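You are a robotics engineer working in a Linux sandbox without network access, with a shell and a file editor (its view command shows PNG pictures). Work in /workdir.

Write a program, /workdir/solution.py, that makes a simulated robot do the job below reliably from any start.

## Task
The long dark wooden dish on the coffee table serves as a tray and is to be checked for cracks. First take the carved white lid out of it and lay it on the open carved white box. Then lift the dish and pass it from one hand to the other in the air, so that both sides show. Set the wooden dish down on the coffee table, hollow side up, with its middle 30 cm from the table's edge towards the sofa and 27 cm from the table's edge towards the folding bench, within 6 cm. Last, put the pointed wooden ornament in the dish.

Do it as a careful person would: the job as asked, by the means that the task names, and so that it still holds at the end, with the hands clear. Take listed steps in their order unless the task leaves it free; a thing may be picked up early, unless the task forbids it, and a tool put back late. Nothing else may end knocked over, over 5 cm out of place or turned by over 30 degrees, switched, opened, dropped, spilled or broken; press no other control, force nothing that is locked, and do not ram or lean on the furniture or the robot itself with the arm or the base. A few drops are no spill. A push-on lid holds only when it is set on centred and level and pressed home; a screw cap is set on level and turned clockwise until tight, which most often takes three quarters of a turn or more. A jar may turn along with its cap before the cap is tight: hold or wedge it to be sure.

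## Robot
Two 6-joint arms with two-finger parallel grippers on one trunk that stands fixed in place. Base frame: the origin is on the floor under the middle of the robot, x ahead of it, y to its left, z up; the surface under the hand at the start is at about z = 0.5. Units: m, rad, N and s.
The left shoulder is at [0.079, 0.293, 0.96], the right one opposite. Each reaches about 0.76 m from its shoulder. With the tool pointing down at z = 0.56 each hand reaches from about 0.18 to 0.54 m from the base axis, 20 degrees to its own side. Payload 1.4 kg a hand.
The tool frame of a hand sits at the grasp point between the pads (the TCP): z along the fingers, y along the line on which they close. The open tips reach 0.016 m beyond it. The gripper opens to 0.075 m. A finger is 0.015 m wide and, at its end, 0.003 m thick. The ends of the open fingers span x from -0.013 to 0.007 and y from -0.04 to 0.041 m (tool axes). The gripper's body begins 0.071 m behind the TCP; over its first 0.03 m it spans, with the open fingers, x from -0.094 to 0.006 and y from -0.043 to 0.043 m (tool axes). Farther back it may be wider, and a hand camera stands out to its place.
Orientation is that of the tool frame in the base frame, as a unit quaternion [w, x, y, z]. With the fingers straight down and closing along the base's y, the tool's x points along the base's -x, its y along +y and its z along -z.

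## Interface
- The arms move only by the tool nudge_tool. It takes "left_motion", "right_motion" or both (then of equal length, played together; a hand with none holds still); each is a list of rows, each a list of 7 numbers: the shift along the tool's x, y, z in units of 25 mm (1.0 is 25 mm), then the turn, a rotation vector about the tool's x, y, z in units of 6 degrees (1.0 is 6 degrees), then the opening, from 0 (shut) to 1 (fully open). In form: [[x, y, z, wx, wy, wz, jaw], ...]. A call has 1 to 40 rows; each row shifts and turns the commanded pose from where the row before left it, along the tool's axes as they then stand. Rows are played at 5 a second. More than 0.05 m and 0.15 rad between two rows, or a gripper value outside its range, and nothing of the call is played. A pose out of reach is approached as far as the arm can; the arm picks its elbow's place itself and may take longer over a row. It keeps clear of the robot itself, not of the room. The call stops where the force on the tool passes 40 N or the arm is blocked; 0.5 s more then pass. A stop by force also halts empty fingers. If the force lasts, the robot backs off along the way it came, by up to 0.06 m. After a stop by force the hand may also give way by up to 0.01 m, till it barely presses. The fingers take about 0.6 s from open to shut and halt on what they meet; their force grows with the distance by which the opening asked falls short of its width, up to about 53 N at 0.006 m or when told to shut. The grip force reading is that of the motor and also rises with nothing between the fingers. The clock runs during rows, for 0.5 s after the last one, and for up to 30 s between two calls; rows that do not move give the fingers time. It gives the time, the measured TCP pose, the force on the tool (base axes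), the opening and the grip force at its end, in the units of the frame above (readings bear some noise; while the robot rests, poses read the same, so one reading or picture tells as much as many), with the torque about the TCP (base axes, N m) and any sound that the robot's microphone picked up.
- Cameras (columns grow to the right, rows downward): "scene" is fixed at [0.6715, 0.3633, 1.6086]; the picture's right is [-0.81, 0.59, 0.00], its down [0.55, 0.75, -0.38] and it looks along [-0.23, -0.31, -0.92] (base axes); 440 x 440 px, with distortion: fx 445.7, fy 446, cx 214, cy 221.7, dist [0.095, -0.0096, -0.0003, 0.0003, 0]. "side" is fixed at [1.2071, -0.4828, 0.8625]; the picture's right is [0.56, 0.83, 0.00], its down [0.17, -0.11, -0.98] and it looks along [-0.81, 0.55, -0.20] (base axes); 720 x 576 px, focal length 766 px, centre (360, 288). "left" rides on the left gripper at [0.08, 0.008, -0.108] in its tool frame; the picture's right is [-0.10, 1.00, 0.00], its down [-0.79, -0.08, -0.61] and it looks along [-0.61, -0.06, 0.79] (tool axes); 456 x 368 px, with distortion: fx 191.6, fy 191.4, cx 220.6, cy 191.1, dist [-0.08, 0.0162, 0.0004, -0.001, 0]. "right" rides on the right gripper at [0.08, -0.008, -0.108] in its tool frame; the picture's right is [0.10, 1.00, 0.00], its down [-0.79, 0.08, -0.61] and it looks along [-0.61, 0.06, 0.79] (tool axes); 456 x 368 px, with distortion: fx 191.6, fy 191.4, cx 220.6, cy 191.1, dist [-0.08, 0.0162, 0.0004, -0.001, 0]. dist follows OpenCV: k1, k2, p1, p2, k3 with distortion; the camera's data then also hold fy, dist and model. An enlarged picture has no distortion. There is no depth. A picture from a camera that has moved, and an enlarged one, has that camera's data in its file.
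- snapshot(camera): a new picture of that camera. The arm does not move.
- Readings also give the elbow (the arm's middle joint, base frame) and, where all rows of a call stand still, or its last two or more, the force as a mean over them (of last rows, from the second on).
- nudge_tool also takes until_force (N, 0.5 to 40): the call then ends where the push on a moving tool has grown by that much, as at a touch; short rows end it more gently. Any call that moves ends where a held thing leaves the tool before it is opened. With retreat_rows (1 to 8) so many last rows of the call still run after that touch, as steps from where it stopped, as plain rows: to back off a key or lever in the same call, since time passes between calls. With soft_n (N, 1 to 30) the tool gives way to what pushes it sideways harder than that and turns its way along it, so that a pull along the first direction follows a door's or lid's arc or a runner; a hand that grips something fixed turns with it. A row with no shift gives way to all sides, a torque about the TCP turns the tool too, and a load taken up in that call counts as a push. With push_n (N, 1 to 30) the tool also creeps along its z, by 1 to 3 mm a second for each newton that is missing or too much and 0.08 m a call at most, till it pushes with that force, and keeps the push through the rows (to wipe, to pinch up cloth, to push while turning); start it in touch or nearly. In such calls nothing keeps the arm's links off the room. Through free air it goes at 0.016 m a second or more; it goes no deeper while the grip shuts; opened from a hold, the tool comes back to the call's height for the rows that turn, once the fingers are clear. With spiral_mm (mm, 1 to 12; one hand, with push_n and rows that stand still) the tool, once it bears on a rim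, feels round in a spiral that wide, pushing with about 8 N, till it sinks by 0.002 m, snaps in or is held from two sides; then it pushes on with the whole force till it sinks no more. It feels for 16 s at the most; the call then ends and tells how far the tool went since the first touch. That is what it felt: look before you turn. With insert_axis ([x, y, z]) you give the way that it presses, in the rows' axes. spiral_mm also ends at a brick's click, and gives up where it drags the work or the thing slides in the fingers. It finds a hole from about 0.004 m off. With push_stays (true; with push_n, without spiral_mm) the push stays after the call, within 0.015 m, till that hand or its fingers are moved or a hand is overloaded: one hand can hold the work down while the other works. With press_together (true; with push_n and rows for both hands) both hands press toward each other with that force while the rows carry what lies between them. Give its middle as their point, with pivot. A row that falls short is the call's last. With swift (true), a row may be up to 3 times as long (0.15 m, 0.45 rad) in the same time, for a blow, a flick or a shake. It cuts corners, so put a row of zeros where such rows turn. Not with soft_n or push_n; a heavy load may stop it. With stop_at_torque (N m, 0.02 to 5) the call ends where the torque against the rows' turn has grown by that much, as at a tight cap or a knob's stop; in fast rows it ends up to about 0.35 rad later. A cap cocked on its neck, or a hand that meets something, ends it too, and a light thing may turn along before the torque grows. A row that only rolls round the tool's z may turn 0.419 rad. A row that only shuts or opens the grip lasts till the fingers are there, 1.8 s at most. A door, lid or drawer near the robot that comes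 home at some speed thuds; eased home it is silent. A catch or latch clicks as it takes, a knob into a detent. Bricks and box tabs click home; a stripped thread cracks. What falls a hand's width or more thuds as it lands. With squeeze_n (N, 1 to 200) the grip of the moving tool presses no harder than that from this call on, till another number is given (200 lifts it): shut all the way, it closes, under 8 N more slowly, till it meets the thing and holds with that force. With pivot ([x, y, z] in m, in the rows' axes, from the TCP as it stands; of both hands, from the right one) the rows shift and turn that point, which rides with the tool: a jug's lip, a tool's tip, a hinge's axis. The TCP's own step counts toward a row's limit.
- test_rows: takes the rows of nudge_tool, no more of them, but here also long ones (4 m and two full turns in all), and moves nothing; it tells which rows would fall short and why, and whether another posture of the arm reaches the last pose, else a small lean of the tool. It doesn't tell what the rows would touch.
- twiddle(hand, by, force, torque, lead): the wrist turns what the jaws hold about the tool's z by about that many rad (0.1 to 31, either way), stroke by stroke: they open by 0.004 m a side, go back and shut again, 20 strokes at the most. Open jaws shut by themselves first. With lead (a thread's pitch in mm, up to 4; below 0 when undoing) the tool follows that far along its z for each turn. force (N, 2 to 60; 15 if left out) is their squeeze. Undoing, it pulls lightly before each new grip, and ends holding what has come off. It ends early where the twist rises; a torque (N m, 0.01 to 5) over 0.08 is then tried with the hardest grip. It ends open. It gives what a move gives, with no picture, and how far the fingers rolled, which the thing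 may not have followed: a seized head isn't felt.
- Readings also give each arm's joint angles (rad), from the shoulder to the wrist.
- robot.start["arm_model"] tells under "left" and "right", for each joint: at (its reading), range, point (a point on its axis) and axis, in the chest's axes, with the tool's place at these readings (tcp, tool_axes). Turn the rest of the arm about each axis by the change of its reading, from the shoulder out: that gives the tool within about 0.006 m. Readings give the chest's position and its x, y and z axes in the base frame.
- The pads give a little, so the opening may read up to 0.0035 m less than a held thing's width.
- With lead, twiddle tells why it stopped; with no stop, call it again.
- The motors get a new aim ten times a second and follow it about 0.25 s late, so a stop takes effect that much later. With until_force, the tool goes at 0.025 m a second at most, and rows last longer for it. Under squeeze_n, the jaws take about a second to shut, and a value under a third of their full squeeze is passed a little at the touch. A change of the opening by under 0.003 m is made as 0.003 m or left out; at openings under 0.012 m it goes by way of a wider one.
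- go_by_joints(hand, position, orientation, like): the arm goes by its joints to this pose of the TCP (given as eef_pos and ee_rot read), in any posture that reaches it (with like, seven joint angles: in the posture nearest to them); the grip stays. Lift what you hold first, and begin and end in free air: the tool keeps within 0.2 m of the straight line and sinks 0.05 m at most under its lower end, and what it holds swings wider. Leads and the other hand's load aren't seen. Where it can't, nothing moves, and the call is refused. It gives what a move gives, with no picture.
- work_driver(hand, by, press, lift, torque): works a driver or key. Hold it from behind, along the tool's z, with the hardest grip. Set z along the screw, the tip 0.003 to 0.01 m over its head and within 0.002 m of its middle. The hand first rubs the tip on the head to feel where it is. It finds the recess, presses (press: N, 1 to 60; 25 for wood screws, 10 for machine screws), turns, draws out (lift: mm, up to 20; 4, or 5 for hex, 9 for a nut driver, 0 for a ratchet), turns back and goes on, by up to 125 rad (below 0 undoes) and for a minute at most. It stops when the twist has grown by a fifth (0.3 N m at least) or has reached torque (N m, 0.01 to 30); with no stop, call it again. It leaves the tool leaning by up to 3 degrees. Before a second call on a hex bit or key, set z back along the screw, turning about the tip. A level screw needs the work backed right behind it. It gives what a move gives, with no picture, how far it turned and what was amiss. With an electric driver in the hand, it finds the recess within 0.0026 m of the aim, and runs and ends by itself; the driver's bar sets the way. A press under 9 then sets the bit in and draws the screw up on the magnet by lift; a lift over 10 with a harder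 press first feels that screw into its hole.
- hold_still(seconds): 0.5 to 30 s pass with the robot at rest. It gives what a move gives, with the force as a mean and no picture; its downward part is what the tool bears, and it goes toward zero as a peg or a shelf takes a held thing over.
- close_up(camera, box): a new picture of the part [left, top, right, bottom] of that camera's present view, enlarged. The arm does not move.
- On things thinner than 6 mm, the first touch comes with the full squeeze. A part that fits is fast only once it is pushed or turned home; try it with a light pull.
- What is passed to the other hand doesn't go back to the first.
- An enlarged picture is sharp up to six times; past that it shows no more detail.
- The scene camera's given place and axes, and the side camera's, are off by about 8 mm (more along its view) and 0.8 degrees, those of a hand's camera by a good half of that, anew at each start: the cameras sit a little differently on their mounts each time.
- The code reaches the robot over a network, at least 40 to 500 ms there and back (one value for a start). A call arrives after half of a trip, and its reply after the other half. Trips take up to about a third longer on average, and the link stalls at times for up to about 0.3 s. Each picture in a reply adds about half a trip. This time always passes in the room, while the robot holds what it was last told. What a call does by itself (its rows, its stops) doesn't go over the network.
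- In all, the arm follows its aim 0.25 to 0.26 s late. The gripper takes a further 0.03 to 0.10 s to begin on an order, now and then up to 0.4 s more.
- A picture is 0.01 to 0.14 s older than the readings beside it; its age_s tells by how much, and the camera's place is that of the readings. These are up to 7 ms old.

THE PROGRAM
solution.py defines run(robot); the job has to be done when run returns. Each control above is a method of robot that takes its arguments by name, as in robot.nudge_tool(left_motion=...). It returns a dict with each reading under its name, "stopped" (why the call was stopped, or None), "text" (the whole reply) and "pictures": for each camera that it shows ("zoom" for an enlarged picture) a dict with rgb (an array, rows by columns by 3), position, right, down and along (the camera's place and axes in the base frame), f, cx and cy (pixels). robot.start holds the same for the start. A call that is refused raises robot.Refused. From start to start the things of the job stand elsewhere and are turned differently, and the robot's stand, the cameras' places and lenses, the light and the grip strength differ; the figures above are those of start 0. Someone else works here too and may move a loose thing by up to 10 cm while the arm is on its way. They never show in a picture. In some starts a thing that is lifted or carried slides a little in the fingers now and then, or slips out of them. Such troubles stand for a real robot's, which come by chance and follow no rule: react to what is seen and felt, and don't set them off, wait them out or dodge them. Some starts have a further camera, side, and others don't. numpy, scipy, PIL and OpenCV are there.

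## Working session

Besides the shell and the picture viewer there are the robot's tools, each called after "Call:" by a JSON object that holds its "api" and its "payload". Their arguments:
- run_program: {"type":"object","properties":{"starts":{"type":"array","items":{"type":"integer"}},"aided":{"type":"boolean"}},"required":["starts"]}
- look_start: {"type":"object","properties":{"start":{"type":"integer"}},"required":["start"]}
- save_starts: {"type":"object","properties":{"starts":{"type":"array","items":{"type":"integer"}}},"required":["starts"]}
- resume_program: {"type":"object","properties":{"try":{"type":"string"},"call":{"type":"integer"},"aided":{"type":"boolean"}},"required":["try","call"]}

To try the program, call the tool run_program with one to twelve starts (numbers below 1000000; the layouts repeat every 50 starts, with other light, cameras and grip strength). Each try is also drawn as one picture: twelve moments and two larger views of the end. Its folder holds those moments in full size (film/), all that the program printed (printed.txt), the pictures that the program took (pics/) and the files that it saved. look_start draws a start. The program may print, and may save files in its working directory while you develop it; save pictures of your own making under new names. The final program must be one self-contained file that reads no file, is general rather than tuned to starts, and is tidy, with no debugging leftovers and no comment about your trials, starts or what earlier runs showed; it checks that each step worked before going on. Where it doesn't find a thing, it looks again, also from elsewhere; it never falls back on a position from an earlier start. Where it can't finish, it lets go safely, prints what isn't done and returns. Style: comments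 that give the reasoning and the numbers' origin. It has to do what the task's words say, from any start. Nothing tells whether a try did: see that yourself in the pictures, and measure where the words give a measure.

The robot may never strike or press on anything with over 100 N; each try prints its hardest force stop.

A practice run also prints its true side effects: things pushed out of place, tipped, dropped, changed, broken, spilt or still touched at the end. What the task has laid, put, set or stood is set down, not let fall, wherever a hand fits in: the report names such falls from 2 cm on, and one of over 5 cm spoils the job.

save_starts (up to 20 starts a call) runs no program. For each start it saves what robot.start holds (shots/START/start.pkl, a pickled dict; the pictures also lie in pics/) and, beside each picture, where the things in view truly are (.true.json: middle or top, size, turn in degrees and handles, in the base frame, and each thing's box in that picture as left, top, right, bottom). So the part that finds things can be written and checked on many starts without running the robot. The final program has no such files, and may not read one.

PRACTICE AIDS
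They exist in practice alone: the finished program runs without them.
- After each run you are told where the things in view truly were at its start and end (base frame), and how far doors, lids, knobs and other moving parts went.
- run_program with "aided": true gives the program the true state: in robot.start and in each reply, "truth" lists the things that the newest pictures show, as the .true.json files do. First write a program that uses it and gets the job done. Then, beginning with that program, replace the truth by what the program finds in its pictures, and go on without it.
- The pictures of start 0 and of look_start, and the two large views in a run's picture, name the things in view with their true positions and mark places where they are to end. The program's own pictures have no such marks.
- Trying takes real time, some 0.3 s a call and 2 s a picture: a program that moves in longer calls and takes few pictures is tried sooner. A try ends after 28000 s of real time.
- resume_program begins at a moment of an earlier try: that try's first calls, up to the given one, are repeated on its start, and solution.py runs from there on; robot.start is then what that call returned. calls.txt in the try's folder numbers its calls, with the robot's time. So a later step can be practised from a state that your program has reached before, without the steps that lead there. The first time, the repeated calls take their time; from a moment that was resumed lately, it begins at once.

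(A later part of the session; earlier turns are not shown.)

```bash
cd /workdir && cat src/p4_linkage.py src/p5_arm.py src/p6_room.py
```

```text
# --------------------------------------------------------------------------------------
# The arms: joint angles for a pose, and the room that a hand takes.
# --------------------------------------------------------------------------------------

class Linkage:
    """An arm turns about the vertical, bends three times in that plane, then swings and
    rolls the hand. That has a closed solution; the lengths come from the robot's model."""

    def __init__(self, model, chest):
        self.used = [k for k, (low, high) in enumerate(model["range"]) if high > low]
        at, self.limits, points, axes = (np.array(model[key], float)[self.used]
                                         for key in ("at", "range", "point", "axis"))
        self.at, self.points, self.axes = at, points + chest, unit(axes)
        self.tool = pose(np.add(model["tcp"], chest),
                         Rotation.from_matrix(np.transpose(model["tool_axes"])).as_matrix())
        self.base, shoulder, elbow, knuckle, swing, roll = self.points
        wrist = roll + self.axes[5] * ((swing - roll) @ self.axes[5])
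        self.wrist = apply(inv(self.tool), wrist)
        self.shoulder = np.linalg.norm((shoulder - self.base)[:2]), shoulder[2]
        self.lengths = np.linalg.norm(np.diff([shoulder, elbow, knuckle, wrist], axis=0), axis=1)
        across = np.cross(Z, unit((wrist - self.base) * (1, 1, 0)))
        z = self.tool[:3, 2]
        self.signs = np.sign(np.sum(self.axes * [Z, across, across, across, np.cross(z, across), z], axis=1))
        self.zero = 0.0
        self.zero = at - self.solve(self.tool)[0]

    def solve(self, T):
        """Joint angles (rad), the places of elbow, last bend and wrist motor, and how
        much further (m) the arm could stretch; below 0 the pose is out of reach."""
        upper, fore, link = self.lengths
        x, y, z = T[:3, :3].T
        wrist = apply(T, self.wrist)
        azimuth = np.arctan2(wrist[1] - self.base[1], wrist[0] - self.base[0])
        out = np.array([np.cos(azimuth), np.sin(azimuth), 0])
        across = np.array([-out[1], out[0], 0])
        pitch = np.arctan2(z @ out, z[2]) % (2 * np.pi)
        knuckle = wrist - link * (np.sin(pitch) * out + np.cos(pitch) * Z)
        shoulder = np.r_[(self.base + self.shoulder[0] * out)[:2], self.shoulder[1]]
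        span = knuckle - shoulder
        reach = np.linalg.norm(span)
        bend = np.arccos(np.clip((reach ** 2 - upper ** 2 - fore ** 2) / (2 * upper * fore), -1, 1))
        lift = (np.arctan2(span @ out, span[2]) % (2 * np.pi)
                - np.arctan2(fore * np.sin(bend), upper + fore * np.cos(bend)))
        elbow = shoulder + upper * (np.sin(lift) * out + np.cos(lift) * Z)
        swing_axis = np.sin(pitch) * Z - np.cos(pitch) * out
        angles = np.array([azimuth, lift, bend, pitch - lift - bend, np.arcsin(np.clip(z @ across, -1, 1)),
                           np.arctan2(swing_axis @ y, -swing_axis @ x)])
        places = np.array([elbow, knuckle, wrist + 0.045 * swing_axis])
        return self.zero + self.signs * angles, places, upper + fore - reach

    def forward(self, angles):
        T = np.eye(4)
        for point, axis, angle in zip(self.points, self.axes, angles - self.at):
            T = T @ about(point, from_rotvec(axis * angle))
        return T @ self.tool

    def ease(self, T):
        """How far a pose is from the arm's limits, in rad; 0.1 m of stretch count as 1 rad.
        In the last 12 mm of its stretch the arm jerks and its force reading runs wild."""
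        angles, _, spare = self.solve(T)
        return min(*(angles - self.limits[:, 0]), *(self.limits[:, 1] - angles), 10 * (spare - 0.012))


class Setback(Exception):
    """A step did not work out. The hands let go safely and the table is looked at anew."""


class Link:
    """The robot, with its newest readings."""

    def __init__(self, robot):
        self.robot, self.readings = robot, robot.start

    def nudge(self, **arguments):
        try:
            self.readings = self.robot.nudge_tool(**arguments)
        except self.robot.Refused as refusal:
            raise Setback(f"a move was refused: {refusal}") from refusal
        return self.readings["stopped"]

    def picture(self, camera, box=None):
        if box is None:
            return View.of(self.robot.snapshot(camera=camera)["pictures"][camera])
        reply = self.robot.close_up(camera=camera, box=box)
        return View.of(reply["pictures"]["zoom"])


# A joint comes to rest this far (rad) short of its aim, whichever way it last went:
# half the dead band seen in the joint readings when a move is reversed.
FRICTION = np.array([4, 15, 10, 8, 7, 6]) / 1000
BRISK, STEADY, GENTLE = 0.03, 0.018, 0.005  # mean step of a row, m; 1 m goes with 3 rad


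class Arm:
    """One arm. `read` is the tool's pose by the motors, `pose` the best belief of where it
    truly is among the things on the table."""

    def __init__(self, link, name):
        self.link, self.name = link, name
        start = link.robot.start
        self.linkage = Linkage(start["arm_model"][name], np.array(start["chest position"]))
        self.aim, self.opening = self.read, 1.0
        self.offset, self.skew = np.zeros(3), np.eye(3)
        self.load = None
        self.lens = View.of(start["pictures"][name])
        self.mount = inv(self.read) @ self.lens.camera

    def reading(self, key):
        return self.link.readings[f"{self.name}_{key}"]

    @property
    def read(self):
        w, x, y, z = self.reading("ee_rot")
        return pose(self.reading("eef_pos"), Rotation.from_quat([x, y, z, w]).as_matrix())

    @property
    def pose(self):
        return shifted(self.read @ pose(R=self.skew), self.offset)

    @property
    def gap(self):
        return self.reading("finger_gap")

    def as_read(self, T):
        return shifted(T @ pose(R=self.skew.T), -self.offset)

    def is_at(self, T):
        """Take note that the tool is truly at T."""
        read = self.read
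        self.offset, self.skew = T[:3, 3] - read[:3, 3], read[:3, :3].T @ T[:3, :3]

    def forget(self, offset):
        """Start afresh from an offset: the arm's own error changes with its posture."""
        self.offset, self.skew = offset, np.eye(3)

    def angles(self, T):
        return self.linkage.solve(self.as_read(T))[0]

    def ease(self, T):
        return self.linkage.ease(self.as_read(T))

    def way(self, A, B, shares, straight):
        """Poses from A to B, in a straight line or with all joints turning evenly."""
        if straight:
            return [between(A, B, share) for share in shares]
        a, b = self.angles(A), self.angles(B)
        return [shifted(self.linkage.forward(a + share * (b - a)) @ pose(R=self.skew), self.offset)
                for share in shares]

    def move(self, goal, step=STEADY, straight=True, boldness=1.0):
        """Go to a pose, easing in and out, with each joint's aim leading by its friction.
        Any trailing beyond the friction comes from a load, and the aim keeps that too."""
        distance, angle = apart(self.pose, goal)
        count = int(np.ceil(max(distance, np.radians(angle) / 3) / step)) + 1
        shares = np.linspace(0, 1, count + 1)[1:]
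        rest = self.angles(self.pose)
        lead = np.clip(self.linkage.solve(self.aim)[0] - rest, -FRICTION, FRICTION)
        aims = [self.linkage.forward(rest + lead)]
        for T in self.way(self.pose, goal, shares ** 2 * (3 - 2 * shares), straight):
            ahead = self.angles(T) - rest
            way = np.sign(ahead) * (np.abs(ahead) > FRICTION / 6)  # less is within its scatter
            lead = np.where(way, way * np.maximum(way * lead, boldness * FRICTION), lead)
            rest = rest + ahead * np.abs(way)
            aims.append(self.linkage.forward(rest + lead))
        self._play(aims)

    def _play(self, aims):
        rows = []
        for A, B in zip(aims, aims[1:]):
            distance, angle = apart(A, B)
            parts = int(max(distance / 0.048, angle / 8.3)) + 1  # a row: 0.05 m, 8.6 degrees
            for k in range(parts):
                change = inv(between(A, B, k / parts)) @ between(A, B, (k + 1) / parts)
                rows.append([*(change[:3, 3] / 0.025).tolist(),
                             *(np.degrees(to_rotvec(change[:3, :3])) / 6).tolist(), self.opening])
        for first in range(0, len(rows), 40):
            stopped = self.link.nudge(**{f"{self.name}_motion": rows[first:first + 40]})
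            if stopped:
                self.aim = self.read
                raise Setback(f"the {self.name} arm was stopped: {stopped}")
        self.aim = aims[-1]

    def settle(self, goal):
        """Go to a pose nearby. The joints stick and slip, so a move lands within about
        2 mm, 1 mm across the fingers; one that lands worse is corrected."""
        self.move(goal, GENTLE, boldness=0.9)
        for _ in range(4):
            miss = np.abs(apply(inv(goal), self.pose[:3, 3]))
            if np.all(miss < (0.002, 0.0012, 0.002)):
                break
            if miss.max() > 0.009:
                raise Setback(f"something holds the {self.name} hand back")
            self.move(goal, GENTLE, boldness=0.6)

    def relieve(self, by):
        """Take back the depth by which the aim has been pushed into a support."""
        aim = self.aim
        self._play([aim, raised(aim, by)])
        self.aim = aim

    def grip(self, gap):
        self.opening = float(np.clip(gap / JAW, 0, 1))
        self._play([self.aim, self.aim])

    def body(self, T, gap):
        """Points on the hand and arm with the tool at T, and the radius around each."""
        elbow, knuckle, motor = self.linkage.solve(self.as_read(T))[1] + self.offset
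        links = np.vstack([np.linspace(elbow, knuckle, 6), motor])
        hand = apply(T, hand_points(round(gap, 3)))
        return np.vstack([hand, links]), np.r_[np.zeros(len(hand)), np.full(6, 0.045), 0.04]

    def look(self, point=None, half=0.0):
        """A view from the hand without its own fingers, enlarged to `half` m round a point."""
        camera = self.pose @ self.mount
        box = None if point is None else frame_on(View(self.lens.rgb, camera, self.lens.K), point, half)
        view = self.link.picture(self.name, box).placed(camera)
        view.hide(gripper_shape(self.gap), self.pose, int(view.K[0, 0] / 70))
        return view

    def find_camera(self):
        """The camera sits some mm off its stated place. Its view of the open fingers over
        the plain floor tells where it is from them, which is all that a grasp needs."""
        view = View(self.lens.rgb, self.mount, self.lens.K)
        view = self.link.picture(self.name, frame_on(view, np.zeros(3), 0.065)).placed(self.mount)
        view.hide(Shape([block(0.052, 0.1, -0.1, -0.05, -0.044)], 1.0), np.eye(4))
        fingers = Shape(finger_lofts(self.gap), 0.002, greyness, 0.2)
        poses = distinct(sweep(view, fingers, [np.eye(4)], 32, 0.002, level=False), 3, (0.002, 8))
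        found = best_fit(view, fingers, poses, (0.004,) * 3 + (0.45,) * 3,
                         pivot=view.eye, prior=np.eye(4), spans=(8, 6, 4, 3))
        say(self.name, "fingers", six(found.T), f"{found.share:.2f}", found.count)  #DBG
        show(view, fingers, found.T, "fingers")  #DBG
        if found.share > 0.4:
            self.mount = inv(found.T) @ self.mount


# --------------------------------------------------------------------------------------
# What is on the table, as the fixed camera sees it.
# --------------------------------------------------------------------------------------

def outside_block(own, half_x, half_y, high):
    beyond = np.abs(own - (0, 0, high / 2)) - (half_x, half_y, high / 2)
    return np.linalg.norm(np.maximum(beyond, 0), axis=1) + np.minimum(beyond.max(axis=1), 0)


def outside_dish(own):
    x = np.clip(own[:, 0], -DISH_HALF, DISH_HALF)
    y = np.clip(own[:, 1], -dish_half_width(x), dish_half_width(x))
    nearest = np.column_stack([x, y, dish_surface(x, y) - DISH_WALL / 2])
    return np.minimum(np.linalg.norm(own - nearest, axis=1) - DISH_WALL / 2,
                      outside_block(own, 0.056, 0.037, 0.02))


def outside_candle(own):
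    radius = np.interp(own[:, 2], (0.085, 0.105), (CANDLE_RADIUS, 0.041))  # the jar has a neck
    return np.maximum(np.hypot(own[:, 0], own[:, 1]) - radius, own[:, 2] - CANDLE_HIGH)


# How far points, given in a thing's frame, are from it.
OUTSIDE = {
    "candle": outside_candle,
    "box": lambda own: np.minimum(outside_block(own + BOX_FOOT * Z, 0.053, 0.053, 0.047),
                                  outside_block(own, BOX_HALF, BOX_HALF, BOX_HIGH + LID_HIGH)),
    "dish": outside_dish,
    "ornament": lambda own: outside_block(own, 0.036, ORNAMENT_HALF, 0.142),
}


SHAPES = {"candle": CANDLE, "dish": DISH, "lid": LID, "box": BOX, "ornament": ORNAMENT}
# The ornament on a level floor, its middle over the origin: upright, or on either face.
ORNAMENT_RESTS = [np.eye(4)] + [pose((0, 0.065 * side, ORNAMENT_HALF), turn(X, 90 * side)) for side in (1, -1)]


def levelled(T, z):
    return on_table(T[0, 3], T[1, 3], z, heading(T))


def at_level(T, eye, z):
    """A pose set level at a height, where the line of sight from `eye` meets it."""
    ray = T[:3, 3] - eye
    return levelled(shifted(T, ray * (z - T[2, 3]) / ray[2]), z)


def level_distance(A, B):
    return np.linalg.norm(A[:2, 3] - B[:2, 3])


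def over_dish(own, margin=0.0):
    """Which points, given in the dish's frame, lie within its outline."""
    x, y = np.abs(own[:, :2]).T
    return (x < DISH_HALF + margin) & (y < dish_half_width(x) + margin)


class FixedCamera:
    """The camera over the table. The table's top is level and its height is known, which
    corrects the camera's stated place in all but a shift along the table."""

    def __init__(self, link):
        self.link, self.whole, self.correction = link, None, np.eye(4)

    def find_table(self):
        self.whole = self.link.picture("scene")
        found = find_table(self.whole)
        say("table", six(found.T), f"{found.share:.2f}")  #DBG
        if found.share < 0.3:
            raise Setback("the table is not found")
        table = levelled(found.T, TABLE_Z)
        self.correction = table @ inv(found.T)
        self.whole = self.whole.placed(self.correction @ self.whole.camera)
        return table

    def look(self, point=None, half=0.0):
        view = self.link.picture("scene", None if point is None else frame_on(self.whole, point, half))
        return view.placed(self.correction @ view.camera)


class Room:
    """The poses of the things. They count in the fixed camera's frame, which is up to
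    25 mm off the robot's; each arm learns its own offset from what its camera sees."""

    def __init__(self):
        self.table, self.things = None, {}

    def clearance(self, points, radii=0.0, skip=()):
        gaps = [OUTSIDE[name](apply(inv(T), points)) for name, T in self.things.items()
                if name in OUTSIDE and name not in skip]
        if "table" not in skip:
            gaps.append(points[:, 2] - TABLE_Z)
        return np.min(np.min(gaps, axis=0) - radii)

    def search(self, look, names):
        """Find these things anew in the views that `look` gives, and return the missing
        ones. Those keep their last pose, as something to stay clear of."""
        whole, missing = look(), []
        for name in names:
            T = getattr(self, f"_find_{name}")(look, whole)
            if T is None:
                missing.append(name)
            else:
                self.things[name] = T
        say_room(self, missing)  #DBG
        return missing

    def _sightings(self, look, whole, name, height, step, full, pixel, enough):
        """Where a level thing shows, with the enlarged view that it shows in. Its last
        place is tried first, then the likely ones in the whole view."""
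        shape, level = SHAPES[name], on_table(0, 0, TABLE_Z + height)

        def guesses():
            if name in self.things:
                yield levelled(self.things[name], min(self.things[name][2, 3], TABLE_Z + 0.055))
            yield from candidates(whole, self.table, shape, level, step, full, pixel)

        for T in guesses():
            view = look(apply(T, shape.middle), shape.radius + 0.04)
            found = settle_on(view, shape, spun(T, step, full), 0.015, pixel / 2, STANDING)
            say(" ", name, six(found.T), f"{found.share:.2f}")  #DBG
            if found.share > enough:
                yield found.T, view

    def _find_candle(self, look, whole):
        poses = candidates(whole, self.table, CANDLE, on_table(0, 0, TABLE_Z), 90, 90, 0.004, 4)
        found = best_fit(whole, CANDLE, poses, STANDING, spans=(3, 2, 2))
        say("  candle", six(found.T), f"{found.share:.2f}")  #DBG
        return levelled(found.T, TABLE_Z) if found.share > 0.3 else None

    def _find_dish(self, look, whole):
        for T, view in self._sightings(look, whole, "dish", 0.0, 5, 180, 0.005, 0.45):
            return at_level(T, view.eye, TABLE_Z)

    def _find_lid(self, look, whole):
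        """It may lie aslant, so a rough match is put on its support and then fitted afresh."""
        for seen, view in self._sightings(look, whole, "lid", LID_IN_DISH, 10, 90, 0.0025, 0.22):
            T = at_level(seen, view.eye, TABLE_Z + BOX_FOOT + BOX_HIGH + LID_PLUG)
            if "box" not in self.things or level_distance(T, self.things["box"]) > BOX_HALF:
                T = at_level(seen, view.eye, TABLE_Z + LID_IN_DISH)
                T = raised(self._rested(LID, T, view.eye), LID_PLUG)
            poses = [T @ pose(R=turn(Z, angle)) for angle in range(-40, 50, 10)]
            found = settle_on(view, LID, poses, 0.01, 0.001, (0.01, 0.01, 0.001, 3, 3, 10))
            say("  lid again", six(found.T), f"{found.share:.2f}")  #DBG
            if found.share > 0.55:
                return pose(found.T[:3, 3], T[:3, :3] @ turn(Z, heading(inv(T) @ found.T)))

    def _find_box(self, look, whole):
        box, lid = self.things.get("box"), self.things.get("lid")
        if box is not None and lid is not None and level_distance(lid, box) < 2 * BOX_HALF:
            return box  # the lid hides it
        for T, view in self._sightings(look, whole, "box", BOX_FOOT, 10, 90, 0.0025, 0.55):
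            if lid is None or level_distance(T, lid) > 2 * BOX_HALF:
                return at_level(T, view.eye, TABLE_Z + BOX_FOOT)

    def _find_ornament(self, look, whole):
        for spot in yellow_spots(whole, self.table):
            if "candle" in self.things and level_distance(pose(spot), self.things["candle"]) < 0.07:
                continue  # its wax is yellow too
            view, fits = look(spot, 0.13), []
            for rest in ORNAMENT_RESTS:
                poses = [on_table(*spot[:2], TABLE_Z + 0.01, yaw) @ rest for yaw in range(0, 360, 10)]
                T = settle_on(view, ORNAMENT, poses, 0.07, 0.0015, STANDING, keep=8).T @ inv(rest)
                T = self._rested(ORNAMENT, levelled(T, T[2, 3]) @ rest, view.eye)
                loose = 0.5 if lean(T @ inv(rest)) < 0.5 else 5  # in the dish it may lean
                fits.append(fit([view], ORNAMENT, T, (0.01, 0.01, 0.002, loose, loose, 10),
                                apply(T, ORNAMENT.middle)))
            found = max(fits, key=lambda f: f.share)
            say("  ornament", six(found.T), np.array([f.share for f in fits]).round(2))  #DBG
            show(view, ORNAMENT, found.T, "findornament")  #DBG
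            if found.share > 0.4:
                return found.T

    def _rested(self, shape, T, eye):
        """A level pose, moved along the line of sight and tilted onto the dish or table."""
        heights = apply(T, shape.corners)[:, 2]
        feet = shape.corners[heights < heights.min() + 0.003]
        ray = apply(T, shape.middle) - eye
        for _ in range(3):
            points, floor = apply(T, feet), np.full(len(feet), TABLE_Z)
            if "dish" in self.things:
                own = apply(inv(self.things["dish"]), points)
                inside = over_dish(own)
                floor[inside] += dish_surface(own[inside, 0], own[inside, 1])
            centre = points.mean(axis=0)
            basis = np.column_stack([(points - centre)[:, :2], np.ones(len(feet))])
            plane = np.linalg.lstsq(basis, floor - points[:, 2], rcond=None)[0]
            rise = plane[2] + np.max(floor - points[:, 2] - basis @ plane)
            slope = np.clip((plane[1], -plane[0], 0), -0.4, 0.4)
            T = shifted(about(centre, from_rotvec(slope)) @ T, ray * rise / ray[2])
        return T
```

```bash
cd /workdir && cat src/p7_hands.py z_debug.py
```

```text
# --------------------------------------------------------------------------------------
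# Moving about, looking, taking and setting down with the hands.
# --------------------------------------------------------------------------------------

FINGERTIP = np.array([0.0024, 0, 0.016])  # the middle of the fingers' ends, in the tool's frame
PAD = np.array([-0.005, 0, -0.002])  # the middle of the pads' last 35 mm
EMPTY = 0.002  # fingers that shut closer than this hold nothing
# The share of its outline that must meet edges in a hand's picture. Much of the dish's
# and the ornament's lies against shadow or wood; a match on clutter gets about half of this.
ENOUGH = {"lid": 0.6, "box": 0.5, "dish": 0.3, "ornament": 0.3}


class Load:
    """A thing in the fingers: its pose in the tool's frame, the gap that frees it, and
    where it can be set down if the step has to be given up."""

    def __init__(self, name, held, gap=JAW, home=None):
        self.name, self.shape, self.held, self.gap, self.home = name, SHAPES[name], held, gap, home

    def tool_for(self, T):
        return T @ inv(self.held)


def best_of(plans, complaint):
    """Of plans that begin with their score, the rest of the best one."""
    score, *plan = max(plans, key=lambda plan: plan[0], default=(-1,))
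    if score < 0:
        raise Setback(complaint)
    say("plan score", round(score, 2))  #DBG
    return plan


class Hands:
    """Both arms, and moves that keep them clear of the things on the table."""

    def __init__(self, robot):
        self.link = Link(robot)
        self.room, self.camera = Room(), FixedCamera(self.link)
        self.arms = self.right, self.left = Arm(self.link, "right"), Arm(self.link, "left")
        self.offset = np.zeros(3)  # the part of the arms' offsets that is the fixed camera's

    def comfort(self, arm, poses, gap=JAW, skip=(), load=None):
        """How well the worst of some poses suits: 1 is ample, that is 0.4 rad from the
        limits and 20 mm from things, and below 0 won't do."""
        least = min(1.0, *((arm.ease(T) - 0.03) / 0.37 for T in poses))
        for T in poses:
            if least > 0:
                least = min(least, self.clearance(arm, T, gap, skip, load) / 0.02)
        return least

    def clearance(self, arm, T, gap, skip=(), load=None):
        least = self.room.clearance(*arm.body(T, gap), skip)
        if load:
            least = min(least, self.room.clearance(apply(T @ load.held, load.shape.corners), 0.0, skip))
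        return least

    @staticmethod
    def separation(one, another):
        """The gap between two bodies, each given as points and their radii."""
        distances, nearest = cKDTree(one[0]).query(another[0])
        return np.min(distances - one[1][nearest] - another[1])

    def travel(self, arm, goal):
        """Go up, across and down, no higher than it takes to pass 40 mm from everything.
        A load is carried slowly and, if the joints allow, without tilting on the way."""
        other, routes = self.right if arm is self.left else self.left, []
        beside = other.body(other.pose, other.gap)
        heights = sorted(product((0, 0.04, 0.08, 0.13, 0.19, 0.26), repeat=2), key=sum)
        for straight, (up, down) in product((True, False) if arm.load else (False,), heights):
            a, b = raised(arm.pose, up), raised(goal, down)
            way = arm.way(a, b, np.linspace(0, 1, 17), straight)
            if min(arm.ease(T) for T in way[0 if up else 1:]) > min(0.05, arm.ease(arm.pose)):
                room = min(self.clearance(arm, T, arm.gap, load=arm.load) for T in way)
                room = min(room, *(self.separation(beside, arm.body(T, arm.gap)) for T in way[::2]))
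                routes.append((room - 0.01, straight, up, down, a, b))
                if room > 0.04:
                    break
        straight, up, down, a, b = best_of(routes, f"the {arm.name} arm has no free way")
        say(arm.name, "travel", straight, up, down)  #DBG
        if up:
            arm.move(a)
        arm.move(b, STEADY if arm.load else BRISK, straight)
        if down:
            arm.move(goal)

    def parking(self, arm):
        """Beside the table, where the arm hides nothing from the fixed camera."""
        side = 1 if arm is self.left else -1
        goal = pose((0.2, 0.55 * side, 0.88), turn(Z, 60 * side) @ turn(Y, 20) @ DOWN)
        return shifted(goal @ pose(R=arm.skew), arm.offset)

    def parked(self, arm):
        return apart(arm.pose, self.parking(arm))[0] < 0.03

    def park(self, arm):
        if not self.parked(arm):
            self.travel(arm, self.parking(arm))

    def survey(self):
        """Find all things with the fixed camera. What it misses, a hand's camera looks for
        from above the table's one half and then the other."""
        for arm in self.arms:
            self.park(arm)
            arm.forget(self.offset)
        if self.room.table is None:
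            self.room.table = self.camera.find_table()
        missing = self.room.search(self.camera.look, list(SHAPES))
        for arm, side in ((self.left, 1), (self.right, -1)):
            if missing:
                over = apply(self.room.table, (-0.1, 0.2 * side, 0.33))
                self.travel(arm, pose(over, turn(Y, 10) @ DOWN))
                found = self.sight(arm, TABLE, self.room.table, 0.05, 3)
                if found.share > 0.3:
                    arm.is_at(self.room.table @ inv(found.T) @ arm.pose)
                missing = self.room.search(arm.look, missing)
                self.park(arm)
                arm.forget(self.offset)
        if missing:
            raise Setback("not found: " + ", ".join(missing))

    def sight(self, arm, shape, guess, reach, slack):
        """Find a shape with a hand's camera, within `reach` m and `slack` degrees of a guess."""
        middle = apply(guess, shape.middle)
        view = arm.look(middle, shape.radius + reach)
        if arm.load:
            view.hide(arm.load.shape, arm.pose @ arm.load.held, 4)
        towards = unit(middle - view.eye)
        poses = [shifted(about(middle, turn(Z, angle)) @ guess, towards * depth)
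                 for angle in (-slack, 0, slack) for depth in np.linspace(-0.6, 0.6, 5) * reach]
        found = settle_on(view, shape, poses, reach, max(0.0009, shape.radius / 100),
                          (reach / 3,) * 3 + (slack / 2,) * 3, keep=10, level=False,
                          prior=guess, pivot=arm.pose[:3, 3])
        say(arm.name, "sees", name_of(shape), six(found.T @ inv(guess))[3:], ((found.T - guess)[:3, 3] * 1000).round(1), f"{found.share:.2f}", found.count)  #DBG
        show(view, shape, found.T, name_of(shape), guess)  #DBG
        return found

    def register(self, arm, name, reach, slack):
        """Correct the arm's belief so that a thing which it sees is where it is known to be.
        If that takes more than `reach` m, it is the thing that has been moved."""
        shape, known = SHAPES[name], self.room.things[name]
        found = self.sight(arm, shape, known, reach, slack)
        truly = known @ inv(found.T) @ arm.pose
        if found.share < ENOUGH[name] or level_distance(truly, arm.pose) > reach:
            raise Setback(f"the {name} is not seen where it was")
        arm.is_at(truly)
        say("   offset", (arm.offset * 1000).round(1), "skew", six(pose(R=arm.skew))[3:])  #DBG

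    def take(self, arm, name, grip, gaps):
        """Shut the fingers, and see by their gap that they hold the thing."""
        before = arm.opening * JAW
        arm.grip(0)
        say("gap", arm.gap, arm.reading("grip_force"))  #DBG
        if not gaps[0] < arm.gap < gaps[1]:
            arm.grip(before)
            raise Setback(f"the {arm.name} hand missed the {name}")
        arm.load = Load(name, inv(grip), before, self.room.things.pop(name))

    def check_load(self, arm):
        """See how the load lies now. It may have slid, or swivelled between the pads."""
        shape, held = arm.load.shape, arm.load.held
        if arm.gap < EMPTY:
            raise Setback(f"the {arm.load.name} has slipped out")
        guess, pad = arm.pose @ held, apply(arm.pose, PAD)
        if shape is DISH:  # the hand's own camera sees it edge on
            view = self.camera.look(apply(guess, shape.middle), shape.radius + 0.05)
            poses = [about(pad, turn(Z, angle)) @ guess for angle in range(-24, 25, 3)]
            found = settle_on(view, shape, poses, 0.035, 0.0025, (0.02, 0.02, 0.004, 1.5, 1.5, 15),
                              keep=6, prior=guess, pivot=pad)
        else:
            view = arm.look(apply(guess, shape.middle), shape.radius + 0.01)
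            poses = [arm.pose @ about(PAD, turn(Y, angle)) @ held for angle in range(-16, 17, 4)]
            found = settle_on(view, shape, poses, 0.012, 0.0009, (0.004,) * 3 + (3,) * 3,
                              keep=10, level=False, prior=guess, pivot=pad)
        say(arm.name, "holds", six(pose(-PAD) @ inv(arm.pose) @ found.T @ inv(held) @ pose(PAD)), f"{found.share:.2f}", found.count, arm.gap)  #DBG
        show(view, shape, found.T, "held" + arm.load.name, arm.pose @ held)  #DBG
        if found.share > 0.3:
            arm.load.held = inv(arm.pose) @ found.T

    def carry_to(self, arm, T):
        """Bring the load to a pose; the second go makes up for what it slid and sagged."""
        self.travel(arm, arm.load.tool_for(T))
        self.check_load(arm)
        if arm.ease(arm.load.tool_for(T)) > 0.03:
            arm.move(arm.load.tool_for(T))

    def lower(self, arm, most, short):
        """Sink in 5 mm steps till the hand has fallen `short` m behind its aim: the load
        then rests. The arm is so soft that 10 mm mean only some 4 N; its force reading,
        with 5 N of friction in it, could not tell that."""
        start, behind = arm.pose, 0.0
        while behind < short:
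            before = arm.pose[2, 3]
            if start[2, 3] - before > most or arm.gap < EMPTY:
                raise Setback(f"the {arm.load.name} does not come to rest")
            arm.move(raised(start, before - start[2, 3] - 0.005), GENTLE, boldness=0.8)
            behind = max(0.0, behind + 0.004 - (before - arm.pose[2, 3]))
            say("   lower", round(arm.pose[2, 3], 4), round(behind, 4), arm.reading("wrist_force"))  #DBG
        arm.relieve(behind)

    def release(self, arm, gap=None):
        """Open by a little first, so that the thing settles while the pads still guide it."""
        load, arm.load = arm.load, None
        self.room.things[load.name] = arm.pose @ load.held
        arm.grip(arm.gap + 0.005)
        arm.grip(gap or load.gap)

    def back_off(self, arm):
        """Draw the fingers out along their length, as far as the joints allow up to 70 mm."""
        least = min(0.03, arm.ease(arm.pose))
        for by in (0.07, 0.05, 0.03):
            if arm.ease(backed(arm.pose, by)) > least:
                return arm.move(backed(arm.pose, by), GENTLE)

    def free_hands(self):
        """After a setback: empty hands withdraw, and a load goes back to a safe place."""
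        for arm in self.arms:
            if arm.load:
                arm.grip(0)
                arm.load = arm.load if arm.gap > EMPTY else None
        for arm in sorted(self.arms, key=lambda arm: arm.load is not None):
            if arm.load:
                self.carry_to(arm, raised(arm.load.home, 0.045))
                self.lower(arm, 0.09, 0.008)
                self.release(arm)
            if not self.parked(arm):
                self.back_off(arm)
                self.park(arm)


import pickle, traceback, os
np.set_printoptions(precision=4,suppress=True,linewidth=170)
DBG={'n':0,'truth':{},'dir':'.','t':0}
def say(*a): print(f"[{DBG['n']}]",*a,file=open(DBG['dir']+'/dbg.txt','a'))
def six(T): return np.r_[T[:3,3]*1000,np.degrees(to_rotvec(T[:3,:3]))].round(1)
VIEWS=[]
def show(v,shape,T,tag,guess=None):
    VIEWS.append((DBG['n'],tag,v.rgb.astype(np.uint8),v.camera,v.K,v.valid,T,guess))
    im=np.clip(v.rgb*(110/max(v.rgb.mean(),30))*(0.6+0.4*v.valid[...,None]),0,255).astype(np.uint8)
    for p in outline(v,shape,T)[1]: cv2.circle(im,tuple(int(a) for a in np.round(p*8)),7,(0,255,0),-1,shift=3)
    cv2.putText(im,f"{DBG['n']} {tag}",(4,16),0,0.55,(255,255,0),1)
    cv2.imwrite(f"{DBG['dir']}/d{DBG['n']:03d}_{tag}.jpg",im[...,::-1])
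def say_room(room,missing):
    say('room',*[f"{n} {(T[:3,3]*1000).round()} {heading(T):.0f}{' lean %.0f'%lean(T) if lean(T)>1.5 else ''} |" for n,T in room.things.items()],'MISSING' if missing else '',*missing)
def name_of(shape): return {id(s):n for n,s in SHAPES.items()}.get(id(shape),'table')
SIDE=globals().get("SIDE",False)
def side_view(job,p,half):
    if SIDE:
        v=job.link.picture('side'if 'side' in job.link.robot.start['pictures'] else 'scene'); show(v.aimed(p,half,half/300),DISH,pose((0,0,-9)),'side')
        for n in ('wooden dish','wooden ornament'):
            if n in DBG['truth']: t=DBG['truth'][n]; say('   TRUTH',n,t['centre'],t['yaw'],'tilt',t['tilt'])
class Recorder:
    def __init__(s,robot): s.r=robot; s.start=robot.start; s.Refused=robot.Refused; s.log=[robot.start]
    def __getattr__(s,name):
        def call(**k):
            DBG['n']+=1
            r=getattr(s.r,name)(**k); s.log.append((name,k,r))
            for t in r.get('truth',[]): DBG['truth'][t['name']]=t
            if r.get('stopped'): say('STOPPED',r['stopped'])
            if 'sound' in r.get('text','').lower() or 'hear' in r.get('text','').lower(): say('TEXT',[l for l in r['text'].splitlines() if 'sound' in l.lower() or 'hear' in l.lower()])
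            return r
        return call
_run=run
def run(robot):
    rec=Recorder(robot)
    try:
        if 'RESUME' in globals():
            rec.start=pickle.load(open('/workdir/runs/'+RESUME[0]+'/rec.pkl','rb'))[0]; rec.log=[rec.start]
            job=Job(rec); job.link.readings=rec.hold_still(seconds=.5); job.passed=RESUME[1]
            for arm in job.arms: arm.aim=arm.read; arm.opening=min(1,arm.gap/JAW+0.002)
            print(RESUME[2](job) if len(RESUME)>2 else job.work())
        else: _run(rec)
    except Exception: say(traceback.format_exc())
    say('end time',[l[2]['time'] for l in rec.log[1:] if 'time' in l[2]][-1:])
    pickle.dump(VIEWS,open(DBG['dir']+'/views.pkl','wb'))
    if DBG['dir']=='.': pickle.dump(rec.log,open('rec.pkl','wb'))
```

```bash
cd /workdir && cat src/p8_job.py
```

```text
# --------------------------------------------------------------------------------------
# The job.
# --------------------------------------------------------------------------------------

def lid_grip(quarter, tilt, under):
    """The tool in the lid's frame: across two edges, leaning about the line of closing,
    its tips so far under the plate."""
    R = turn(Z, 90 * quarter) @ turn(Y, -tilt) @ DOWN
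    return pose(-under * Z - R @ FINGERTIP, R)


def dish_grip(x, y, bearing, flip):
    """The tool in the dish's frame: one finger on the wall at (x, y) and one under it, both
    pointing along a bearing. `flip` tells which finger is on top."""
    slopes = [(dish_surface(x + a, y + b) - dish_surface(x - a, y - b)) / 2e-4 for a, b in 1e-4 * np.eye(2)]
    along = turn(Z, bearing) @ X
    R = axes_from(along + Z * (along[:2] @ slopes), flip * np.array([-slopes[0], -slopes[1], 1]))
    return pose((x, y, dish_surface(x, y) - DISH_WALL / 2) - R @ PAD, R)


HALF_TURN = pose(R=turn(Z, 180))  # the dish is the same both ways round
DISH_GAPS = (EMPTY, 0.016)  # its wall is 5 mm thick, and curved between flat pads
DISH_OPEN, DISH_LOOSE = 0.05, 0.022  # the fingers' gap at its ends or in the air, and near the table


def end_grips():
    """Grips on the dish's raised ends, which leave room for a hand, with their merits."""
    for end, bearing, flip in product((np.eye(4), HALF_TURN), (0, -15, 15, -30, 30), (1, -1)):
        yield 1 - abs(bearing) / 60, end @ dish_grip(-0.192, 0, bearing, flip)


def side_grips():
    """Grips on a side, clear of the feet. The nearer the middle, the less torque they bear."""
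    for x, oblique, flip in product((-0.075, -0.025, 0, 0.025, 0.075), (-30, -15, 0, 15, 30), (1, -1)):
        yield 1 - 4 * abs(x) - abs(oblique) / 300, dish_grip(x, dish_half_width(x) - 0.014, oblique - 90, flip)


def ornament_grips(upright):
    """Merit, tool pose in the ornament's frame, and the gaps that it may shut to. The flat
    faces are pinched above the ball; at the end of the arm's reach, askew by their edges.
    The narrow sides are taken where they run parallel, with the tool so far over that the
    point stays 8 mm off the hand's body."""
    for half_turn in (0, 180):
        for askew, tilt in product((0, -20, 20, -40, 40), range(0, 71, 7)) if upright else ():
            if not askew or tilt > 50:
                R = turn(Z, half_turn + askew) @ turn(Y, -tilt) @ DOWN
                yield 0.2 if askew else 1.0, pose((0.007, 0, 0.108) - R @ PAD, R), (0.025, 0.06 if askew else 0.035)
        for tilt in range(58, 80, 4) if upright else range(50, 131, 10):
            R = turn(Z, half_turn + 90) @ turn(Y, -tilt) @ DOWN
            yield 0.6, pose((0.005, 0, 0.081 if upright else 0.066) - R @ (PAD + 0.011 * Z), R), (0.055, 0.069)


class Job(Hands):

    def __init__(self, robot):
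        super().__init__(robot)
        self.passed = False

    # ---- the lid

    def lid_on_box(self):
        """Centred within 10 mm and square within 12 degrees, it covers the opening."""
        own = inv(self.room.things["box"]) @ self.room.things["lid"]
        return np.hypot(*own[:2, 3]) < 0.01 and abs((heading(own) + 45) % 90 - 45) < 12

    def plan_lid(self, arms):
        lid, seat = self.room.things["lid"], self.room.things["box"] @ pose(BOX_HIGH * Z)
        # In the dish there are 6 mm of room under its edges, on the table or the box none.
        under = 0.003 if over_dish(apply(inv(self.room.things["dish"]), [lid[:3, 3]]))[0] else -0.001
        plans = []
        for arm, quarter, tilt in product(arms, range(4), range(0, 61, 3)):
            grip = lid_grip(quarter, tilt, under)
            pick = self.comfort(arm, [lid @ grip, raised(lid @ grip, 0.08)], skip=("dish", "table", "box"))
            # The fingers have 3.5 mm to spare on each side. The arm lands within 1 mm across
            # its own plane, but only within 4 mm along it.
            outward = unit((lid[:3, 3] - arm.linkage.base) * (1, 1, 0))
            pick *= 1 - 0.8 * ((lid @ grip)[:3, 1] @ outward) ** 4
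            if pick > 0 and self.clearance(arm, raised(lid @ grip, 0.012), JAW) > 0:
                for spin in range(4):
                    place = seat @ pose(R=turn(Z, 90 * spin))
                    put = self.comfort(arm, [place @ grip, raised(place @ grip, 0.08)], skip=("box",))
                    plans.append((pick * put * (1 - abs(tilt - 24) / 100), arm, grip, place))
        return best_of(plans, "no hand reaches both lid and box")

    def lay_lid(self):
        lid = self.room.things["lid"]
        arm, grip, seat = self.plan_lid(self.arms)
        arm.grip(JAW)
        self.travel(arm, raised(lid @ grip, 0.08))
        self.register(arm, "lid", 0.045, 6)
        _, grip, seat = self.plan_lid([arm])  # the arm now knows how far it has to stretch
        say("lid tilt", round(180 - lean(grip)))  #DBG
        for _ in range(3):
            arm.move(raised(lid @ grip, 0.025))
            self.register(arm, "lid", 0.015, 3)
            arm.settle(raised(lid @ grip, 0.014))
            arm.move(lid @ grip, GENTLE, boldness=0.9)
            say("at lid", six(inv(lid @ grip) @ arm.pose))  #DBG
            if arm.pose[2, 3] < (lid @ grip)[2, 3] + 0.005:
                break
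        else:
            raise Setback("a finger keeps landing on the lid")
        self.take(arm, "lid", grip, (0.063, 0.0705))
        arm.move(raised(lid @ grip, 0.04), GENTLE)
        self.check_load(arm)
        self.travel(arm, arm.load.tool_for(raised(seat, 0.075)))  # from here the whole rim shows
        self.register(arm, "box", 0.025, 3)
        self.offset = arm.offset * (1, 1, 0)
        arm.move(arm.load.tool_for(raised(seat, 0.025)))
        self.check_load(arm)
        arm.settle(arm.load.tool_for(raised(seat, 0.009)))
        arm.move(arm.load.tool_for(raised(seat, -0.003)), GENTLE, boldness=0.9)
        say("at seat", six(inv(seat) @ arm.pose @ arm.load.held))  #DBG
        self.release(arm)
        arm.move(raised(arm.pose, 0.04), GENTLE)

    # ---- the dish

    def dish_goal(self):
        """30 cm from the table's edge on the sofa's side (ahead), 27 cm from the bench's (left)."""
        return apply(self.room.table, (TABLE_HALF[0] - 0.30, TABLE_HALF[1] - 0.27, 0))

    def dish_in_place(self):
        """Of the 6 cm allowed, 1.5 cm are kept for the error of measuring."""
        return level_distance(self.room.things["dish"], pose(self.dish_goal())) < 0.045

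    def dish_landings(self, arm, grips):
        """Merit, grip and pose for the ways to set the dish down, best first. Its side is
        only 36 mm high, so it may come down on the far edge of its feet, which keeps the
        hand off the table."""
        things, landings = self.room.things, []
        dish = things.pop("dish")
        for yaw, shift in product(range(0, 360, 10), (0, 0.015)):
            goal = on_table(*(self.dish_goal() + shift * Y), yaw)
            fits = min(1.0, self.room.clearance(apply(goal, DISH.corners), skip=("table",)) / 0.035)
            ways = []
            for (merit, grip), roll in product(grips, (3, 8)) if fits > 0.3 else ():
                side = np.sign(np.round(grip[1, 3], 1 if abs(grip[0, 3]) > 0.15 else 3))
                place = goal @ about(-0.037 * side * Y, turn(X, roll * side))
                tool = place @ grip
                score = self.comfort(arm, [tool, backed(tool, 0.05), raised(tool, 0.1)], DISH_LOOSE, ("table",))
                if score > 0:
                    low = self.room.clearance(*arm.body(tool, DISH_LOOSE))
                    score = min(score, fits, 0.5 + low / 0.012)
                    ways.append((score * (merit - roll / 50 - 8 * shift), grip, place))
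            if ways:  # the ornament must still be within reach afterwards
                things["dish"] = goal
                later = max((plan[0] for plan in self.ornament_plans()), default=0)
                del things["dish"]
                landings += [(way[0] * np.clip(later / 0.6, 0.02, 1), *way[1:]) for way in ways]
        things["dish"] = dish
        return sorted((way for way in landings if way[0] > 0), key=lambda way: -way[0])

    def dish_picks(self, arm, grips, gap):
        """The grips by which an arm can lift the dish from where it stands."""
        for merit, grip in grips:
            tool = self.room.things["dish"] @ grip
            score = self.comfort(arm, [tool, backed(tool, 0.06), raised(tool, 0.12)], gap, ("dish", "table"))
            if score > 0 and self.clearance(arm, tool, gap, ("dish",)) > 0:
                yield score * merit, grip

    def plan_pass(self, giver, taker):
        """The giver's grip, the dish's pose for the passing, the taker's grip, and the landing."""
        dish = self.room.things["dish"]
        first, = best_of(self.dish_picks(giver, end_grips(), DISH_OPEN), "no end of the dish is within reach")
        meetings = []
        for x, y, z, yaw in product((0.46, 0.52, 0.58), (-0.12, -0.06, 0, 0.06, 0.12), (0.69, 0.73),
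                                    range(10, 100, 10)):
            meeting = on_table(x, y, z, yaw) @ (HALF_TURN if first[0, 3] > 0 else np.eye(4))
            tool = meeting @ first
            score = self.comfort(giver, [tool, backed(tool, 0.07)], DISH_OPEN, ("dish",), Load("dish", inv(first)))
            if score > 0.3:
                meetings.append((score * (1 - apart(meeting, dish)[0] / 2), meeting))
        plans = []
        for merit, grip, place in self.dish_landings(taker, list(side_grips()))[:40]:
            if plans and merit < max(plan[0] for plan in plans):
                break
            for (score, meeting), flipped in product(meetings, (np.eye(4), HALF_TURN)):
                tool = meeting @ flipped @ grip
                score = min(score, self.comfort(taker, [tool, backed(tool, 0.09)], DISH_OPEN, ("dish",)))
                if score > 0.2:
                    gap = self.separation(giver.body(meeting @ first, DISH_OPEN), taker.body(tool, DISH_OPEN))
                    plans.append((merit * min(score, gap / 0.05, 1), meeting, flipped @ grip, place @ flipped))
        return first, *best_of(plans, "no way to pass the dish and set it down")

    def take_dish(self, arm, grip, gap):
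        """Look from above first, against the table; then along the wall, for its height."""
        grasp = self.room.things["dish"] @ grip
        arm.grip(gap)
        rise = max(up for up in (0, 0.04, 0.08) if up == 0 or arm.ease(raised(backed(grasp, 0.08), up)) > 0.1)
        self.travel(arm, raised(backed(grasp, 0.08), rise))
        self.register(arm, "dish", 0.045, 5)
        arm.move(backed(grasp, 0.055))
        self.register(arm, "dish", 0.015, 2)
        arm.move(backed(grasp, 0.045), GENTLE)
        arm.move(grasp, GENTLE)
        self.take(arm, "dish", grip, DISH_GAPS)
        # The pads give, so the dish droops by about 5 degrees once they bear its weight.
        pad, dish = apply(arm.pose, PAD), arm.pose @ arm.load.held
        arm.load.held = inv(arm.pose) @ about(pad, turn(np.cross(Z, dish[:3, 3] - pad), 5)) @ dish

    def lift_dish(self, arm):
        arm.move(arm.load.tool_for(raised(arm.load.home, 0.07)), 2 * GENTLE)
        self.check_load(arm)

    def land_dish(self, arm, place):
        self.carry_to(arm, raised(place, 0.045))
        self.lower(arm, 0.09, 0.008)
        side_view(self, place[:3, 3], 0.3)  #DBG
        self.release(arm, DISH_LOOSE)
        self.back_off(arm)

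    def show_underside(self, arm, place):
        """Turn the dish about its length till it hangs from the hand with its underside
        leaning upward. Hanging, it cannot swivel out of the grip."""
        grip, plans = inv(arm.load.held), []
        sense = np.sign(grip[1, 3])
        for back, high, yaw, angle in product((0, 0.05, 0.1), (0.2, 0.24, 0.28), range(-40, 61, 20), (110, 95, 75)):
            level = on_table(place[0, 3] - back, place[1, 3] - 0.05, TABLE_Z + high, heading(place) + yaw)
            tools = [level @ about(grip[:3, 3], turn(X, sense * a)) @ grip for a in np.linspace(0, angle, 5)]
            score = min(0.8, self.comfort(arm, tools, arm.gap, load=arm.load))
            plans.append((score * angle / 110 * (1 - back - high - abs(yaw) / 500), tools[0], tools[-1]))
        level, turned = best_of(plans, "no room to turn the dish")
        say("show", six(level @ arm.load.held), round(apart(level, turned)[1]))  #DBG
        self.travel(arm, level)
        arm.move(turned, BRISK)
        side_view(self, turned[:3, 3], 0.35)  #DBG
        arm.move(level, BRISK)
        self.check_load(arm)

    def pass_dish(self):
        """The right hand lifts it by an end and the left takes it over by a side."""
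        giver, taker = self.right, self.left
        first, meeting, second, place = self.plan_pass(giver, taker)
        say("dish plan", six(first), "meet", six(meeting)[[0, 1, 2, 5]], "second", six(second)[:2], "place", six(place)[:2], round(heading(place)), round(lean(place)))  #DBG
        self.take_dish(giver, first, DISH_OPEN)
        self.lift_dish(giver)
        self.carry_to(giver, meeting)
        self.room.things["dish"] = giver.pose @ giver.load.held
        self.take_dish(taker, second, DISH_OPEN)
        taker.load.home, taker.load.gap = place, DISH_LOOSE
        side_view(self, meeting[:3, 3], 0.35)  #DBG
        self.release(giver)
        self.back_off(giver)
        self.park(giver)
        del self.room.things["dish"]
        self.check_load(taker)
        self.show_underside(taker, place)
        self.passed = True
        self.land_dish(taker, place)

    def move_dish(self):
        """Put the dish right. It stays with the left hand, to which it was passed."""
        arm = self.left
        sides = [(merit / 2, half @ grip) for merit, grip in side_grips() for half in (np.eye(4), HALF_TURN)]
        grips = [*self.dish_picks(arm, end_grips(), DISH_OPEN), *self.dish_picks(arm, sides, DISH_LOOSE)]
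        landings = self.dish_landings(arm, [(0.3 + merit, grip) for merit, grip in grips])
        grip, place = best_of(landings, "the left hand cannot reach the dish")
        self.take_dish(arm, grip, DISH_OPEN if abs(grip[0, 3]) > 0.15 else DISH_LOOSE)
        self.lift_dish(arm)
        self.land_dish(arm, place)

    # ---- the ornament

    def ornament_in_dish(self):
        own = apply(inv(self.room.things["dish"]) @ self.room.things["ornament"], ORNAMENT.corners)
        return over_dish(own[own[:, 2] < own[:, 2].min() + 0.06], 0.005).all()

    def ornament_plans(self):
        """It goes to the middle of the dish as it is, upright or lying, with its width across.
        So it stands firmly on both slopes, and if it ever fell it would stay in the dish."""
        ornament = self.room.things["ornament"]
        rest = max(ORNAMENT_RESTS, key=lambda rest: rest[2, :3] @ ornament[2, :3])
        for arm, (merit, grip, gaps) in product(self.arms, ornament_grips(rest is ORNAMENT_RESTS[0])):
            tool = ornament @ grip
            pick = self.comfort(arm, [tool, backed(tool, 0.07), raised(tool, 0.08)], skip=("ornament",))
            for yaw, askew in product((90, -90), (0, -12, 12)) if pick > 0 else ():
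                place = self.room.things["dish"] @ on_table(0, 0, dish_surface(0.015, 0.035), yaw + askew) @ rest
                tool = place @ grip
                put = self.comfort(arm, [tool, backed(tool, 0.07), backed(raised(tool, 0.03), 0.08)], skip=("ornament",))
                yield merit * min(pick, put) * (1 - abs(askew) / 60), arm, grip, gaps, place

    def put_ornament(self):
        arm, grip, gaps, place = best_of(self.ornament_plans(), "no hand reaches both ornament and dish")
        say("ornament plan", arm.name, "tilt", round(180 - lean(grip)), gaps)  #DBG
        grasp = self.room.things["ornament"] @ grip
        arm.grip(JAW)
        self.travel(arm, backed(grasp, 0.11))
        self.register(arm, "ornament", 0.045, 6)
        arm.move(backed(grasp, 0.06))
        self.register(arm, "ornament", 0.02, 3)
        arm.settle(backed(grasp, 0.05))
        arm.move(grasp, GENTLE)
        self.take(arm, "ornament", grip, gaps)
        arm.move(raised(grasp, 0.04), 2 * GENTLE)
        self.check_load(arm)
        self.travel(arm, backed(arm.load.tool_for(raised(place, 0.03)), 0.08))  # from here the dish shows
        self.register(arm, "dish", 0.025, 3)
        self.check_load(arm)
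        arm.move(arm.load.tool_for(raised(place, 0.025)))
        arm.settle(arm.load.tool_for(raised(place, 0.015)))
        self.lower(arm, 0.04, 0.005)
        side_view(self, place[:3, 3], 0.2)  #DBG
        self.release(arm)
        side_view(self, place[:3, 3], 0.2)  #DBG
        self.back_off(arm)

    # ---- the whole

    def open_steps(self):
        """What the last look at the table shows to be left, in order."""
        steps = [(self.lid_on_box(), self.lay_lid, "the lid is not on the box"),
                 (self.passed, self.pass_dish, "the dish has not been passed from hand to hand"),
                 (self.dish_in_place(), self.move_dish, "the dish is not at its place"),
                 (self.ornament_in_dish(), self.put_ornament, "the ornament is not in the dish")]
        return [(step, lack) for done, step, lack in steps if not done]

    def work(self):
        """Look, do the first open step, look again. That checks each step, and it makes good
        whatever slipped or was moved. Four rounds do the job if nothing goes amiss."""
        lacking, troubled = ["nothing could be done"], False
        for arm in self.arms:
            self.park(arm)
            arm.find_camera()
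        for _ in range(14):
            try:
                if troubled:
                    self.free_hands()
                self.survey()
                steps, troubled = self.open_steps(), False
                lacking = [lack for _, lack in steps]
                if not steps:
                    break
                say("STEP", steps[0][0].__name__)  #DBG
                steps[0][0]()
            except Setback as setback:
                say("SETBACK", setback)  #DBG
                print("Setback:", setback)
                troubled = True
        return lacking


def run(robot):
    lacking = Job(robot).work()
    print("Not done: " + "; ".join(lacking) if lacking else "Done.")
```

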